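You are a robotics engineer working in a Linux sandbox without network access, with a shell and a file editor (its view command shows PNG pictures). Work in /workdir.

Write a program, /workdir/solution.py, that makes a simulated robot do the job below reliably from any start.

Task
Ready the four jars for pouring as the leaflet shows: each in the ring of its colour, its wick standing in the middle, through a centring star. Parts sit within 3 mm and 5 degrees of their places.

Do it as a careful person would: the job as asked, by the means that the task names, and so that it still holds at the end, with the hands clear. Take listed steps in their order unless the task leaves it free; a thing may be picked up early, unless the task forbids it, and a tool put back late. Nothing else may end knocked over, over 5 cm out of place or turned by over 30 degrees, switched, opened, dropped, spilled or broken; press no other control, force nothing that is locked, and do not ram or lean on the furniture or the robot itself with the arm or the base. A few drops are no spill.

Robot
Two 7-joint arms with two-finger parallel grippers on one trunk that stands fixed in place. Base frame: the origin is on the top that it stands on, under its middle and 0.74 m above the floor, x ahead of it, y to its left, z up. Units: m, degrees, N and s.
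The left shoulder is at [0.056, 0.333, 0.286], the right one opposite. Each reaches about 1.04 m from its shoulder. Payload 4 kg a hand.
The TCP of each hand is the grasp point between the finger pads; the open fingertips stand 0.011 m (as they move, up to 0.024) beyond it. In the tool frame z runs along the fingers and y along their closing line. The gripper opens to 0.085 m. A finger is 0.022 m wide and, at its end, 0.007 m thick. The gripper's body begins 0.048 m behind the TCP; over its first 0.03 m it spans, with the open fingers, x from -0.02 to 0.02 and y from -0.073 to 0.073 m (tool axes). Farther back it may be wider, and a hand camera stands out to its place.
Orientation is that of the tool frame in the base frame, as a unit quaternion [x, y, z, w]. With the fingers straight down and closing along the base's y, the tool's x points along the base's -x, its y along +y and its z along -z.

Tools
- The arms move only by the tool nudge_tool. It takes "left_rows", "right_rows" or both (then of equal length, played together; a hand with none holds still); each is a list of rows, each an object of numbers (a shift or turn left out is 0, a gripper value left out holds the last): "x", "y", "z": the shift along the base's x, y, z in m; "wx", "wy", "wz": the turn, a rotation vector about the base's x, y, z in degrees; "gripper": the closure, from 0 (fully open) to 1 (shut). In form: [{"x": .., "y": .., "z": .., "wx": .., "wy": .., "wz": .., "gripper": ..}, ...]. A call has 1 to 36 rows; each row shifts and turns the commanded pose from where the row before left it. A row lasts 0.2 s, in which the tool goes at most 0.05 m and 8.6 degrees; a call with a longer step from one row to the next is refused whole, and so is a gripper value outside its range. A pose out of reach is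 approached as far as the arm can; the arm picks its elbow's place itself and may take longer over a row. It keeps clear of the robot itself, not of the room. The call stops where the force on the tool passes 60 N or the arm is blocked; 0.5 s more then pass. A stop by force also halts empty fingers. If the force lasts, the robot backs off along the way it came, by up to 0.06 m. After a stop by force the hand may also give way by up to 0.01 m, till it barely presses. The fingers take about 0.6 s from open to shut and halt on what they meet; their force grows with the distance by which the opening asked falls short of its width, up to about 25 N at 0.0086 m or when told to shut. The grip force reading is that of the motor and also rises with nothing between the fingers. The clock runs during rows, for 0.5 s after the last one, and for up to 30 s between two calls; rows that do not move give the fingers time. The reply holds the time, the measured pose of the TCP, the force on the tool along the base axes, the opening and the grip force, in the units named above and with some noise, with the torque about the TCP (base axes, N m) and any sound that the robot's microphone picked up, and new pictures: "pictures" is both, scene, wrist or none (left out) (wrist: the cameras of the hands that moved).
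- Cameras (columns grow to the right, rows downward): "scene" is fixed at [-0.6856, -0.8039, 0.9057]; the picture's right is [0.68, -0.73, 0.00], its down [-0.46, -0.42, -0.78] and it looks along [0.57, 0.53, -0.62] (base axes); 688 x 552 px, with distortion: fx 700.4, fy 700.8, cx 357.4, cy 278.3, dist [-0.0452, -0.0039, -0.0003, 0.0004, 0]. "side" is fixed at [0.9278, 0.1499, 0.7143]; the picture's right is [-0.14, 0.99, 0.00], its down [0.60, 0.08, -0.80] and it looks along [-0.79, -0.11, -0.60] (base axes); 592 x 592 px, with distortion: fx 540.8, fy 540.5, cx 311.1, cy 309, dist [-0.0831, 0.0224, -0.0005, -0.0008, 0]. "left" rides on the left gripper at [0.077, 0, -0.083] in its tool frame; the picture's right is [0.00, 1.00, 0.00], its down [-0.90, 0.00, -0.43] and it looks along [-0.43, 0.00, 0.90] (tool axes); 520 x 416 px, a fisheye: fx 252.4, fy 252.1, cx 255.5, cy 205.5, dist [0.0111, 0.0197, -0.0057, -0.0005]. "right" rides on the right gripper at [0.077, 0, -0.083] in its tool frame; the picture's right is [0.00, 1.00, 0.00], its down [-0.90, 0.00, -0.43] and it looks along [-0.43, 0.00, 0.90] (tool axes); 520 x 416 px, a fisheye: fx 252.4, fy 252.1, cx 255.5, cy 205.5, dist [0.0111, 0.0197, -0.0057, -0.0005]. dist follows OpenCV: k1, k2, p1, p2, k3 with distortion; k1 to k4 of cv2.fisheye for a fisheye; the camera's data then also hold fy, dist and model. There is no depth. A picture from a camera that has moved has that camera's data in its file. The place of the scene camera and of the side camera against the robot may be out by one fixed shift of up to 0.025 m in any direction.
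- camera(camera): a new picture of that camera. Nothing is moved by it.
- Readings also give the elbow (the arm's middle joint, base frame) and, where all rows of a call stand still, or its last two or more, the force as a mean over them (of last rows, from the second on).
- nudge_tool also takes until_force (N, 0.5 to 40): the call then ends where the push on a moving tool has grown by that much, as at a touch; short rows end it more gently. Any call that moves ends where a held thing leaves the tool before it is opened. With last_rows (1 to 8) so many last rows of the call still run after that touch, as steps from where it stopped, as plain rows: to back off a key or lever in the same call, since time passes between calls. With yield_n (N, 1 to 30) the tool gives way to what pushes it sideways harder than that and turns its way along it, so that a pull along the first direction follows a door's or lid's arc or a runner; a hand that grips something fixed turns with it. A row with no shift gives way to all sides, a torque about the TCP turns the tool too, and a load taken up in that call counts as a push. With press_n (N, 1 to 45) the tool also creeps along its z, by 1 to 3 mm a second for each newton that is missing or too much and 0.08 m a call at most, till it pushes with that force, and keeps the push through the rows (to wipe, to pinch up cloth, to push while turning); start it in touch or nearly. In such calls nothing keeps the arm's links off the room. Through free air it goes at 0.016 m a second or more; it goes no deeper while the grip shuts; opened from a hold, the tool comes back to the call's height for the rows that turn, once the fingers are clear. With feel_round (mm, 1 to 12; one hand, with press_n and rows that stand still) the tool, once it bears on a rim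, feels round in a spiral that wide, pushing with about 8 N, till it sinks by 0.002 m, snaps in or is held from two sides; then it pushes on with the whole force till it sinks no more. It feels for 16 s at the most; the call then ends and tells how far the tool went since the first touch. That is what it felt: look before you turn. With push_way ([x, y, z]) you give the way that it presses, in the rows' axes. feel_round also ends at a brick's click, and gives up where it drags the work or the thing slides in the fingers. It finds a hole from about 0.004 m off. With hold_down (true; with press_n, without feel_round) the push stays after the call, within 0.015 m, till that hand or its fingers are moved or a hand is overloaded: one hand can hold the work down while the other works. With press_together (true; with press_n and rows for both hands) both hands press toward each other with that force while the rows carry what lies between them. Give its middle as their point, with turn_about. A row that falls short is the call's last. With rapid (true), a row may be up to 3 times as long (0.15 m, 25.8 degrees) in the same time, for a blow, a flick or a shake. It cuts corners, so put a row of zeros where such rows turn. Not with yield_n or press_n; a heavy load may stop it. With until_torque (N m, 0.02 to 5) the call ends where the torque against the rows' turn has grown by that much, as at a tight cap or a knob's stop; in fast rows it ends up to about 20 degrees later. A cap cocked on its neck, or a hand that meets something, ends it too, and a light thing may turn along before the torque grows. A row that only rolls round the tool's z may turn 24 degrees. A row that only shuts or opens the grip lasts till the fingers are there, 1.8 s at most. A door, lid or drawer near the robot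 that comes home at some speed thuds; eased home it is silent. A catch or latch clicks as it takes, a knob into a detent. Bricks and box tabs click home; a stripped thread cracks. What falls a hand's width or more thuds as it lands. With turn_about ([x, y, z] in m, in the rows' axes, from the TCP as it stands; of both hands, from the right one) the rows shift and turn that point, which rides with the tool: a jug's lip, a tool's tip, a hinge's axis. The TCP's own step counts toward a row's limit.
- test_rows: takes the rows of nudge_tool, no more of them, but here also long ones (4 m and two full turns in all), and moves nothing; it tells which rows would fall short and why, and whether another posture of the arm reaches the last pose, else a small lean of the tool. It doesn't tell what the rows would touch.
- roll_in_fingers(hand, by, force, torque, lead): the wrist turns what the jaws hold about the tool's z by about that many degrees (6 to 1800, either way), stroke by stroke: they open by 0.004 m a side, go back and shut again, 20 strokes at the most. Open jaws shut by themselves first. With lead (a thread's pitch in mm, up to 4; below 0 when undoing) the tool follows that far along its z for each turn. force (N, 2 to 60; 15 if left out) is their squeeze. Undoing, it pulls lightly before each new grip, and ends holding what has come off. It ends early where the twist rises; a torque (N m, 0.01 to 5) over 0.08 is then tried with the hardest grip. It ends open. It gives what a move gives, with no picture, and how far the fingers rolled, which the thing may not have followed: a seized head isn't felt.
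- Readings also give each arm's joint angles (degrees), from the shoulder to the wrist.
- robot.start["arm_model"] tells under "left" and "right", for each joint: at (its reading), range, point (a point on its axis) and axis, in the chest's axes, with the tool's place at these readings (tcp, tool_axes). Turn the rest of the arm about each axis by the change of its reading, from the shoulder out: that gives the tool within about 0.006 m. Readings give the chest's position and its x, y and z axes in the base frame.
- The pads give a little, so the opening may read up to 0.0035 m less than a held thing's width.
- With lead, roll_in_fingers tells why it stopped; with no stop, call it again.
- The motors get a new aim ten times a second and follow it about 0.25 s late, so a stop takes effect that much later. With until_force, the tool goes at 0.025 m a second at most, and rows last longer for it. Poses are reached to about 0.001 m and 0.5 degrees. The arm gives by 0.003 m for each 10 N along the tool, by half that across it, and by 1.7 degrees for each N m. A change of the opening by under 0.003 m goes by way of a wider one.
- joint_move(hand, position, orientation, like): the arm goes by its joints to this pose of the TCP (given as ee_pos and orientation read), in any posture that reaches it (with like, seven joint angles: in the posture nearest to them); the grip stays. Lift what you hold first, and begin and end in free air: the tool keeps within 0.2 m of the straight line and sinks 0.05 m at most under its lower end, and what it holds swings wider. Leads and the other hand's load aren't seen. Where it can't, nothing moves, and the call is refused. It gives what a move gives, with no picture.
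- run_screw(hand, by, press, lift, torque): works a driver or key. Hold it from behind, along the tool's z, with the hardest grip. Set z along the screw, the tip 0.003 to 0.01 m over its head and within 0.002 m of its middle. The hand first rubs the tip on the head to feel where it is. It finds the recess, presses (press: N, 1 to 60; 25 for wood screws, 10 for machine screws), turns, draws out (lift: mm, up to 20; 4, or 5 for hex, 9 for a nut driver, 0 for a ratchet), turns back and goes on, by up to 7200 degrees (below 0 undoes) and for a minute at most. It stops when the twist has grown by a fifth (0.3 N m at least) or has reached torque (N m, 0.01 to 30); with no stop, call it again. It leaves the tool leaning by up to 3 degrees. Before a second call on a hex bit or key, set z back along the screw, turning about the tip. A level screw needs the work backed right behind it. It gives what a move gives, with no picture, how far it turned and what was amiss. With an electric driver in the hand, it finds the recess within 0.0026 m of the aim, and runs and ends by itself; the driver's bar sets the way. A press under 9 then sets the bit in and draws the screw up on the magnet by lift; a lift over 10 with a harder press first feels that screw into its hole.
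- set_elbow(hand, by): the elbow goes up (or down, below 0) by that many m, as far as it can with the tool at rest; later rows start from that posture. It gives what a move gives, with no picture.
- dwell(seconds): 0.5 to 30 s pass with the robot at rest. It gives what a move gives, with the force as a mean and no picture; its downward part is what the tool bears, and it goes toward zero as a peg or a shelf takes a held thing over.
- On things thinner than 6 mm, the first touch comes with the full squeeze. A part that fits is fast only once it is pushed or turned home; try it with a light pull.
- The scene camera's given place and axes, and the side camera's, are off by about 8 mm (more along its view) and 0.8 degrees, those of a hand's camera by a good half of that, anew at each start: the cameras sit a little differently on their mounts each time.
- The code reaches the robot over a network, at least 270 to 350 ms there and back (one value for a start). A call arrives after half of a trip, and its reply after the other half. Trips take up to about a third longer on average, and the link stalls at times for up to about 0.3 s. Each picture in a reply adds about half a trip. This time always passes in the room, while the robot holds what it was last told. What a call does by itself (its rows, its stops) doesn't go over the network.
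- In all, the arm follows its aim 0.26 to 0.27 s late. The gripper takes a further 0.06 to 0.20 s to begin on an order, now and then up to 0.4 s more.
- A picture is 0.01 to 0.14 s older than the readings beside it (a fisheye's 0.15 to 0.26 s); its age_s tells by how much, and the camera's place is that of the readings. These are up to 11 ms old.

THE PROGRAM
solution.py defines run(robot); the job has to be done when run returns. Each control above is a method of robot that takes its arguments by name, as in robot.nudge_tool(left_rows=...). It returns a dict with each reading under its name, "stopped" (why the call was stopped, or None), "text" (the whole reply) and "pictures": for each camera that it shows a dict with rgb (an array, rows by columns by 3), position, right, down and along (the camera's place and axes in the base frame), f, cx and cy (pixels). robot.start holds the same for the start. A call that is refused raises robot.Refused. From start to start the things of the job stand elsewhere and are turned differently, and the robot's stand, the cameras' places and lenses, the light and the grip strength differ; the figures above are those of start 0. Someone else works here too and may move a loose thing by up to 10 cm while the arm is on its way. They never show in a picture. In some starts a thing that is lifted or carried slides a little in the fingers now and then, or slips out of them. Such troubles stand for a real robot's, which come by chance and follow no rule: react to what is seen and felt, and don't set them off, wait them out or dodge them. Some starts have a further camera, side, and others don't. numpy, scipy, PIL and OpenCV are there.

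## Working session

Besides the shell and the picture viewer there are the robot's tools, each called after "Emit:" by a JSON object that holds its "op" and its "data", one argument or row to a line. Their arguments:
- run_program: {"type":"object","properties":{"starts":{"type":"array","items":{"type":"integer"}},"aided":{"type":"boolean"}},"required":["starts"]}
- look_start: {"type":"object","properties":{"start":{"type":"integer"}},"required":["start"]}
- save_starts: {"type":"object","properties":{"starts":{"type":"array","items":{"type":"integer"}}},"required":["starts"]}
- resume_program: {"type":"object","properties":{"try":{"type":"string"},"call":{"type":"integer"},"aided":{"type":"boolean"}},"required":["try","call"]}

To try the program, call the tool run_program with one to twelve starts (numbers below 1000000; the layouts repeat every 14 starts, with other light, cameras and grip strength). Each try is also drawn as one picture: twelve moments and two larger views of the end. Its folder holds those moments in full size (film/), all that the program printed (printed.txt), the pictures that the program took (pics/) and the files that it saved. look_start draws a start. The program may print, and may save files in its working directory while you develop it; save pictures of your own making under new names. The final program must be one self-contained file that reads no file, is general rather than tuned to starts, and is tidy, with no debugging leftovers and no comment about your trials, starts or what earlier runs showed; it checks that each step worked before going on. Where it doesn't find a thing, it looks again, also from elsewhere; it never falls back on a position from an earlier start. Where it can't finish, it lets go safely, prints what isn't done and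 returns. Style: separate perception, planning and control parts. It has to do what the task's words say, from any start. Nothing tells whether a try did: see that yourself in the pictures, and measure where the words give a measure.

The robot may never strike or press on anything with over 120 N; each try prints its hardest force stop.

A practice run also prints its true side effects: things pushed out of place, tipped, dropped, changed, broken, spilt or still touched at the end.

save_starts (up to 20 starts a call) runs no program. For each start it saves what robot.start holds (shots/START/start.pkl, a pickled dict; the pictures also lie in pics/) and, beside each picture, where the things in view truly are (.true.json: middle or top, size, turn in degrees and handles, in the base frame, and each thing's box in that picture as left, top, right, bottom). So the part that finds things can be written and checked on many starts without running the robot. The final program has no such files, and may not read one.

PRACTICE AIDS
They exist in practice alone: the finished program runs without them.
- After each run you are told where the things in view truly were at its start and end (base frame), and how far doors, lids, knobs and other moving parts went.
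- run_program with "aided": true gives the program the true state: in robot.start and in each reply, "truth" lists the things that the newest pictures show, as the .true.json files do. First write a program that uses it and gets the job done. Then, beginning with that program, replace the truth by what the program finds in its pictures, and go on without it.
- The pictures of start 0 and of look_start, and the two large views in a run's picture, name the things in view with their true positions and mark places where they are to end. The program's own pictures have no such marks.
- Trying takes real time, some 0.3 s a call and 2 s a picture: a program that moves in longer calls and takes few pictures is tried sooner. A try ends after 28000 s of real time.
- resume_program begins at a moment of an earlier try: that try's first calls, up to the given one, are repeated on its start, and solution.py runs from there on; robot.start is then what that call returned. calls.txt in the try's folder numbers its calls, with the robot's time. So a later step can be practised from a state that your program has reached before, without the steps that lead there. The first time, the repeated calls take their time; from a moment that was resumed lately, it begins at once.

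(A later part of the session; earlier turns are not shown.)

```bash
cd /workdir && ls dev tmp runs | head -120 && wc -l dev/p*.py
```

```text
dev:
aided_job.py
build.sh
cam.py
data.py
e1.py
e2.py
e3.py
ed.py
ev.py
fake.py
log.py
p0_head.py
p1_perception.py
p2_planning.py
p3_control.py
p4_job.py
x_drops.py
x_slip.py
xlib.py

runs:
002_start5
003_start5
004_start5
005_start3
006_start0
006_start7
007_start15
007_start16
007_start17
007_start18
007_start19
007_start22
007_start23
007_start24
007_start25
007_start26
007_start27
007_start6
009_start0
009_start7
010_start0
010_start18
010_start23
010_start27
010_start6
010_start7
011_start30
011_start33
011_start35
011_start36
011_start38
011_start41
012_start18
012_start44
012_start47
012_start49
012_start50
012_start55
013_start18
013_start49
014_start44
014_start47
014_start50
014_start55

tmp:
a1.png
a2.png
a3.png
a4.png
c1.png
c2.png
calls_full.txt
cases.py
crop.py
e.py
ev.sh
f1.py
f2.py
f3.py
f4.py
f5.py
f6.py
f7.py
g1.py
g2.py
log.pkl
m.py
mon.py
mounts.pkl
pole.py
replay.py
s1.py
s2.py
s3.py
s4.py
s5.py
sc_a.png
sc_b.png
sc_c.png
sc_d.png
seen.py
selfmounts.pkl
stat.py
t1.py
t10.py
t11.py
t2.py
t3.py
t4.py
t5.py
t6.py
t7.py
t8.py
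t9.py
  151 dev/p0_head.py
  487 dev/p1_perception.py
  280 dev/p2_planning.py
  141 dev/p3_control.py
  434 dev/p4_job.py
 1493 total
```

```bash
cd /workdir && cat dev/p4_job.py
```

```text
# ======================================================================================
# The job
# ======================================================================================

KINDS = ("jar", "wick", "star")     # in the leaflet's order
SEAT = {"jar": 0.0, "wick": JAR_FLOOR, "star": JAR_HEIGHT - LUG_HEIGHT}     # over the jig's plate
ENTRY = {"jar": RING_TOP - PLATE_TOP, "wick": JAR_HEIGHT - JAR_FLOOR,       # over the seat: where a part can first catch
         "star": JAR_FLOOR + WICK_HEIGHT - JAR_HEIGHT}
HOME = {"jar": 0.008, "wick": 0.035, "star": 0.0045}                        # and from where it finds its seat alone
OFFSET_LIMIT = {"jar": 0.003, "wick": 0.002, "star": 0.0022}
YAW_LIMIT = 3.0
INSPECTION_SLANT = {"jar": (14, 30), "wick": (4, 10), "star": (27, 40)}     # to see the tab, or the wick over the hub
ATTEMPTS = 9


class Job:
    """What is known of the bench, and the steps that change it."""

    def __init__(self, robot):
        self.robot = robot
        readings = dict(robot.start)
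        self.arm, self.idle_arm = Arm(robot, "right", readings), Arm(robot, "left", readings)
        self.jig, self.boards = None, []
        self.loose = []         # parts that are not in their places yet
        self.seated = {}        # parts that were seen in their places, by kind and colour
        self.spots = []         # where parts stood at first
        self.lost = 0           # parts that the last search did not find
        self.searches = 0       # for such parts
        self.failures = []      # fallen parts that could not be taken
        self.doubtful = set()   # jars whose wicks a falling part may have hit
        self.grip = None

    # ---- moving about

    def planner(self, without=None):
        parts = [part for part in [*self.loose, *self.seated.values()] if part is not without]
        areas = [(board.pos, board.pos, BOARD_RADIUS + 0.025) for board in self.boards]
        if self.jig:
            areas.append((ring_centre(self.jig, COLOURS[0]), ring_centre(self.jig, COLOURS[-1]), 0.14))
            areas += [(board.pos, self.jig.pos, 0.12) for board in self.boards]
        areas += [(part.pos, part.pos, 0.1) for part in self.loose + ([self.grip.origin] if self.grip else [])]
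        return Planner(self.arm.shoulder, self.idle_arm.skeleton(), areas, self.jig, parts)

    def travel(self, goals, opening=None):
        """Goes to the first of the poses that has a clear way; in stages, lifting the elbow, if the arm needs that."""
        arm, planner = self.arm, self.planner()
        balls = hand_balls(max(arm.opening, opening or 0))
        if self.grip:
            balls = np.vstack([balls, part_balls(self.grip.part)])
        for _ in range(4):
            stage, reached = [], None
            for goal, way in ((goal, way) for goal in goals for way in islice(planner.routes(arm.pose, arm.twist, goal, balls), 3)):
                share = arm.share_in_reach(way)
                if share == 1:
                    stage, reached = way, goal
                    break
                if len(stage) < 2:
                    stage = way[:int(0.7 * share * len(way))]
            if not len(stage):
                break
            arm.follow(stage, opening, CARRY_STRIDE if self.grip else STRIDE)
            arm.lift_elbow(planner.highest_elbow(arm.pose)[2])
            if reached is not None:
                return reached
        raise Setback("there is no clear way within reach")

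    def look_at(self, target, distance, others=(), **options):
        self.travel(self.planner().viewpoints(target, distance, self.arm.pose, others, **options),
                    None if self.grip else FULL_OPENING)
        return self.arm.look()

    def look_round(self, target, distances, views=()):
        views = list(views)
        for distance in distances:
            views.append(self.look_at(target, distance, views))
        return views

    # ---- finding things

    def choose_arm(self, places):
        """Takes the arm that is nearer to the work, and swings the other one out of its way."""
        self.arm, self.idle_arm = sorted((self.arm, self.idle_arm), key=lambda arm: max(
            [level_distance(place, arm.shoulder) for place in places], default=0))
        idle = self.idle_arm
        aside = idle.shoulder * [1, 1, 0] + 0.48 * toward(23.0 * np.sign(idle.shoulder[1])) + UP * 0.35
        idle.follow(pose_of(aside, *idle.pose[3:]))

    def find_layout(self):
        """Finds the jig and the boards, and returns a view of the jig from high above."""
        views = [View(picture) for picture in self.robot.start["pictures"].values()]
        self.jig, self.boards = spot_layout(views)
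        places = [thing.pos for thing in [self.jig, *self.boards] if thing]
        self.choose_arm(places)
        lookouts = [self.arm.shoulder * [1, 1, 0] + 0.4 * toward(-np.sign(self.arm.shoulder[1]) * angle)
                    for angle in (40.0, -20.0, 100.0, 160.0)]
        for lookout in places + lookouts:
            with suppress(Setback):
                views.append(self.look_at(lookout, 0.42))
                self.jig, self.boards = spot_layout(views)
                if self.jig and self.jig.score > 0.8 and len(self.boards) == 2:
                    return views[-1]
        raise Setback("the jig and its two boards were not found")

    def survey(self, overview):
        """Looks at the jig and each board from several sides, calibrates the camera on them and measures everything."""
        jig_views = self.look_round(self.jig.pos, (0.25, 0.25), [overview])
        self.jig = fit(jig_views[-1:], self.jig, freedoms(0.008, spin=3))
        marks = [Part("ring", ring_centre(self.jig, colour) * [1, 1, 0]) for colour in COLOURS]
        board_views = []
        for board in self.boards:
            view = self.look_at(board.pos, 0.4)
            board.pos = next((seen.pos for seen in spot_boards([view]) if level_distance(seen.pos, board.pos) < 0.12), board.pos)
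            board_views.append(self.look_round(board.pos, (0.29, 0.27), [view]))
            marks += [part for kind in ("jar", "star")
                      for part in distinct(search(board_views[-1][1], resting(kind), board.pos, BOARD_RADIUS - 0.02, 6))
                      if part.score > FOUND[kind]]
        self.arm.mount, checks = calibrate(sum(board_views, jig_views), marks, self.arm.mount)
        self.jig = fit(jig_views, self.jig, freedoms(0.003, spin=1))
        if checks < 8 or self.jig.score < FOUND["jig"]:
            raise Setback("the views of the bench do not agree")
        for (board, views), kind in product(zip(self.boards, board_views), KINDS[::-1]):
            found = self.newcomers(find_parts(views[1:], [resting(kind)], board.pos, BOARD_RADIUS))
            found = [part for part in found if part.tilt < 1][:self.missing(kind)]
            self.loose += name_colours(views[1:], found, self.missing_colours(), 0.06) if kind == "jar" else found
        self.spots = [part.pos for part in self.loose]

    def known(self, kind):
        return [part for part in [*self.loose, *self.seated.values()] if part.kind == kind]

    def missing(self, kind):
        return len(COLOURS) - len(self.known(kind))

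    def missing_colours(self):
        return [colour for colour in COLOURS if colour not in [jar.colour for jar in self.known("jar")]]

    def newcomers(self, parts):
        """The parts that are not known yet, without those that the fingers have failed on twice."""
        return [part for part in parts if not any(overlap(part, other) for other in self.known(part.kind) + self.loose)
                and sum(part.fallen and level_distance(part.middle, other.middle) < 0.006 for other in self.failures) < 2]

    def examine(self, guess, views):
        """Looks closely, from two sides, at what may be a missing part, and notes it if it is one."""
        for side in bearing(guess.axes[:, 2]) + np.array([[-30, 30], [150, 210]]):
            views = views + [self.look_at(guess.middle, 0.22, views[2:], slant=(30, 45), sides=side) if guess.fallen
                             else self.look_at(guess.middle, 0.22, views[2:])]
        models = [resting(guess.kind, tilt) for tilt in [0] + FALLEN[guess.kind]]
        centre = np.append(guess.middle[:2], underside(guess))
        for part in self.newcomers(find_parts(views, models, centre, 0.015))[:1]:
            if part.kind == "jar":
                part, = name_colours(views, [right_way_round(views, part) if part.fallen else part], self.missing_colours())
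            self.loose.append(part)

    def take_stock(self, centre, distance, reach):
        """Forgets the loose parts that are gone from round a place, and looks for the missing ones there."""
        centre = centre * [1, 1, 0] + UP * BOARD_TOP
        views = self.look_round(centre, (distance, distance))
        self.loose = [part for part in self.loose if not has_gone(views, part)]
        for fallen, kind in product((False, True), KINDS[::-1]):
            if self.missing(kind):
                models = [resting(kind, tilt) for tilt in (FALLEN[kind] if fallen else [0])]
                for guess in self.newcomers(find_parts(views, models, centre, reach, 0.06))[:self.missing(kind) + 2]:
                    if self.missing(kind):
                        with suppress(Setback):
                            self.examine(guess, views)

    def all_known(self):
        return sum(map(self.missing, KINDS)) <= self.lost

    def recount(self, place, shift=0.0):
        """Looks round a place, then at the open seats and over the boards and the jig, till every part is known."""
        if not self.all_known():
            with suppress(Setback):
                self.take_stock(place, 0.28, 0.22)
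        for kind, colour in sorted(self.open_steps(), key=lambda step: level_distance(self.seat(*step).pos, place)):
            if kind != "jar" and self.missing(kind) and not self.all_known():
                with suppress(Setback):
                    self.inspect(kind, colour)
        for station in sorted([self.jig, *self.boards], key=lambda thing: level_distance(thing.pos, place)):
            if not self.all_known():
                with suppress(Setback):
                    self.take_stock(station.pos + shift, 0.33, 0.29)
        self.lost = sum(map(self.missing, KINDS))

    def check_jig(self, view):
        """Makes sure that the jig stands where it did; if not, finds it again."""
        outline = jig_outline([colour for kind, colour in self.seated if kind == "jar"])
        shown = outline[view.sees(self.jig.pos + outline[:, :3] @ self.jig.axes.T)]
        if fit([view], self.jig, freedoms(0.0007), shown).score > 0.2:
            return True
        views = self.look_round(self.jig.pos, (0.33, 0.33))
        guesses = [guess for view in views for guess in search(view, replace(self.jig, pos=np.zeros(3)), self.jig.pos, 0.13, 3, outline)]
        jig = max((fit(views, guess, freedoms(0.002, spin=1), outline) for guess in guesses), key=lambda jig: jig.score)
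        if jig.score < PRESENT:
            raise Setback("the jig is not where it was")
        self.seated = {key: part.seen_from(self.jig.pos, self.jig.axes).carried_by(jig.pos, jig.axes)
                       for key, part in self.seated.items()}
        self.jig = jig
        return False

    # ---- handling parts

    def seat(self, kind, colour):
        """A part as it is to end."""
        base = ring_centre(self.jig, colour) if kind == "jar" else self.seated["jar", colour].pos
        return Part(kind, base + UP * SEAT[kind], self.jig.axes, colour)

    def spare_spots(self, part):
        """Free places on the boards for a part, the best first, and its own place if it lies flat there."""
        def room(spot):
            return min([segment_distance(spot, other.pos, other.at(HEIGHT[other.kind]))
                        for other in self.loose if other is not part] + [0.12])

        spots = [spot for spot in self.spots if room(spot) > 0.04 + WIDTH[part.kind] / 2]
        spots.sort(key=lambda spot: 0.05 * level_distance(spot, part.pos) - room(spot))
        lies_flat = round(part.tilt, 1) in FALLEN[part.kind] and underside(part) < PLATE_TOP - 0.002
        return spots[:4] + [np.append(part.middle[:2], underside(part))] * bool(lies_flat)

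    def held(self):
        """The held part where it now is."""
        part = self.grip.part
        if self.arm.opening < 0.4 * grip_width(self.grip.origin):
            self.doubtful = set(COLOURS)
            raise Setback(f"the {part.kind} is no longer in the fingers")
        return part.carried_by(self.arm.position, self.arm.axes)

    def in_jig(self, part, within=0.02):
        return min(level_distance(part.middle, ring_centre(self.jig, colour)) for colour in COLOURS) < within

    def pick(self, part, goal):
        arm, kind = self.arm, part.kind
        hover = self.travel([over(pose) for pose in self.planner(part).picks(part, goal)], pick_opening(part))
        if not self.in_jig(part):
            view = arm.look()
            seen = fit([view], part, freedoms(0.0015, spin=2))
            gone = [other for other in self.loose if has_gone([view], other)]
            if seen.score < PRESENT or level_distance(seen.pos, part.pos) > 0.003:
                gone.append(part)
            if gone:
                self.loose = [other for other in self.loose if other not in gone]
                raise Setback(f"a {gone[0].kind} is not where it was")
            part.pos = (part.pos + seen.pos) / 2
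        pose = grip_pose(part, *hover[3:])
        arm.follow(raised(pose, 0.02 if kind == "star" else 0.045), stride=0.025)
        arm.settle(np.zeros(3), pose[:3], 0.001)
        if not (self.in_jig(part) or part.fallen) and fit([arm.look()], part, freedoms(0.0012, 0.001)).score < PRESENT:
            raise Setback(f"the {kind} is not where it was")
        if arm.feel(pose, 5, 0.005) and arm.position[2] > pose[2] + 0.004:
            raise Setback(f"the fingers met something above the {kind}")
        arm.set_opening(0)
        self.loose.remove(part)
        if not -min(0.004, 0.7 * grip_width(part)) < arm.opening - grip_width(part) < (0.012 if part.fallen else 0.004):
            raise Setback(f"the fingers did not take the {kind}")
        self.grip = Grip(arm.look(), part)
        arm.rise(0.025 + ENTRY[kind] * self.in_jig(part))
        self.held()

    def line_up(self, goal, height):
        """Follows any slip of the held part and brings it upright over its goal."""
        self.held()
        self.grip.follow(self.arm.look())
        self.arm.follow(raised(place_pose(self.grip.part, goal, self.arm.pose[3]), height), stride=0.02)

    def lower(self, goal, offset):
        """Lowers the held part by feel; returns how far over its goal it stopped."""
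        arm = self.arm
        for height in (ENTRY[goal.kind] + 0.005, 0.011, -0.008)[goal.kind == "jar":]:
            arm.settle(self.grip.part.pos, goal.pos + offset)
            if arm.feel(raised(arm.pose, goal.pos[2] + height - self.held().pos[2]), 3, 0.004 if height > 0 else 0.0025):
                break
        gap = self.held().pos[2] - goal.pos[2]
        if 0.0015 < gap < 0.012 and goal.kind != "wick":
            arm.feel(raised(arm.pose, -gap - 0.005), 10, 0.0025)
        return self.held().pos[2] - goal.pos[2]

    def carry(self, goal):
        poses = self.planner().places(self.grip.part, goal)
        self.travel([raised(pose, ENTRY[goal.kind] + 0.025) for pose in poses])
        self.held()

    def place(self, goal):
        """Sets the held part at its goal, trying a little to either side where it catches, and lets go."""
        arm, kind = self.arm, goal.kind
        for ahead, aside in ((0, 0), (0, 0), (2, 0), (-2, 0), (0, 2), (0, -2), (4, 0), (-4, 0)):
            self.line_up(goal, ENTRY[kind] + 0.015)
            gap = self.lower(goal, yawed(arm.pose[3]) @ [ahead / 1000, aside / 1000, 0])
            if gap < HOME[kind]:
                return self.let_go()
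            arm.rise(max(ENTRY[kind] + 0.015 - gap, 0.01))
        raise Setback(f"the {kind} does not go down to its seat")

    def let_go(self):
        arm = self.arm
        arm.set_opening(RELEASE_OPENING[self.grip.part.kind] if self.grip else min(arm.opening + 0.013, FULL_OPENING))
        self.grip = None
        if arm.position[2] < HOVER - 0.005:
            arm.follow(over(arm.pose), stride=0.025)

    def put_down(self):
        """Lowers the held part till it touches whatever is under it, and lets go."""
        self.arm.feel(raised(self.arm.pose, -underside(self.held()) - 0.005), 3, 0.004)
        self.let_go()

    def free_hand(self):
        """Puts back what the hand still holds, or else sets it down below, and comes up."""
        self.arm.wait(1)
        if self.grip:
            origin = self.grip.origin
            goals = [replace(resting(origin.kind), pos=spot) for spot in self.spare_spots(origin)]
            for goal in goals + [origin] if self.in_jig(origin) else [origin] + goals:
                with suppress(Setback):
                    self.held()
                    self.carry(goal)
                    break
            with suppress(Setback):
                return self.put_down()
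        self.let_go()

    def set_aside(self, part):
        """Moves a part to a free place and stands it up there, or turns it a step nearer to that."""
        part.axes, goal = self.planner(part).righting(part, self.spare_spots(part))
        self.pick(part, goal)
        self.carry(goal)
        self.put_down()
        self.recount(goal.pos)

    def inspect(self, kind, colour):
        """Looks, from up to three sides, whether a part is in its place; if it is off, it is noted as loose."""
        goal, views = self.seat(kind, colour), []
        if kind == "wick":
            self.doubtful.discard(colour)
        self.seated[kind, colour] = goal
        with suppress(Setback):
            while len(views) < 3:
                views.append(self.look_at(goal.middle, 0.2, views, slant=INSPECTION_SLANT[kind],
                                          sides=np.add(SPOKES, goal.yaw) if kind == "star" else ()))
                part = see_in_place(views[-1], goal, self.seated["jar", colour])
                if (part.score > IN_PLACE[kind] and level_distance(part.pos, goal.pos) < OFFSET_LIMIT[kind]
                        and abs(wrap(part.yaw - goal.yaw)) < YAW_LIMIT):
                    self.seated[kind, colour] = replace(part, pos=(part.pos + goal.pos) / 2)
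                    return
        del self.seated[kind, colour]
        models = [resting(kind, tilt) for tilt in ((0, 15, 24, 33) if kind == "wick" else [0])]
        found = [part for part in find_parts(views, models, goal.pos, 0.035) if level_distance(part.pos, goal.pos) < 0.035]
        self.loose += [replace(part, colour=colour) for part in found[:1]]
        raise Setback(f"the {kind} of the {colour} ring does not sit right")

    def next_part(self, goal):
        """The loose part to bring to a goal: one that is in the way on the jig, else the nearest, standing if possible."""
        for again in (False, True):
            if again:
                self.lost, self.searches = 0, self.searches + 1
                self.recount(self.arm.position, 0.17 * toward(100.0 * self.searches))
            suitable = [part for part in self.loose
                        if part.kind == goal.kind and (part.kind != "jar" or part.colour == goal.colour)]
            if suitable:
                return min(suitable, key=lambda part: (not self.in_jig(part, 0.06), part.fallen, level_distance(part.pos, goal.pos)))
        raise Setback(f"no {goal.kind} for the {goal.colour} ring was found")

    def fill(self, kind, colour):
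        """Brings one part to its place and checks it there."""
        goal = self.seat(kind, colour)
        part = self.next_part(goal)
        misplaced = kind == "star" and self.in_jig(part, 0.045)
        if misplaced:
            self.doubtful = set(COLOURS)
        elif kind == "star" and colour in self.doubtful:
            self.inspect("wick", colour)
        try:
            if misplaced or part.tilt > 5:
                return self.set_aside(part)
            self.pick(part, goal)
        except Setback:
            self.failures += [part] * part.fallen
            self.loose = [other for other in self.loose if other is not part]
            raise
        self.carry(goal)
        if not self.check_jig(self.arm.look()):
            goal = self.seat(kind, colour)
            self.carry(goal)
        self.place(goal)
        self.inspect(kind, colour)

    def open_steps(self):
        """What can be done next, in the leaflet's order and from the end of the jig that is farthest from the parts."""
        def urgency(step):
            parts = [part for part in self.loose if part.kind == step[0]]
            return (any(part.colour == step[1] and self.in_jig(part, 0.07) for part in parts),
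                    sum(level_distance(part.pos, ring_centre(self.jig, step[1])) for part in parts))

        return [step for kind in KINDS for step in sorted(product([kind], COLOURS), key=urgency, reverse=True)
                if step not in self.seated and all((below, step[1]) in self.seated for below in KINDS[:KINDS.index(kind)])]

    def work(self):
        try:
            self.survey(self.find_layout())
        except Setback as setback:
            print(f"Setback: {setback}")
            self.survey(self.find_layout())
        self.recount(self.arm.position)
        attempts, unchecked = Counter(), list(COLOURS[::-1])
        while True:
            steps = [step for step in self.open_steps() if attempts[step] < ATTEMPTS]
            try:
                if steps:
                    attempts[steps[0]] += 1
                    self.fill(*steps[0])
                elif not unchecked:
                    return
                elif ("star", colour := unchecked.pop(0)) in self.seated:
                    self.inspect("star", colour)
            except Setback as setback:
                print(f"Setback: {setback}")
                with suppress(Setback):
                    self.free_hand()
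                self.recount(self.arm.position)

    def withdraw(self):
        if self.grip:
            self.free_hand()
        if self.jig:
            self.look_at(self.jig.pos, 0.4)


def run(robot):
    job = Job(robot)
    try:
        job.work()
    except Setback as setback:
        print(f"Stopped: {setback}")
    finally:
        with suppress(Setback):
            job.withdraw()
    missing = [f"the {kind} of the {colour} ring" for kind in KINDS for colour in COLOURS if (kind, colour) not in job.seated]
    print("Not done: " + ", ".join(missing) if missing else "All four jars are ready for pouring.")
```

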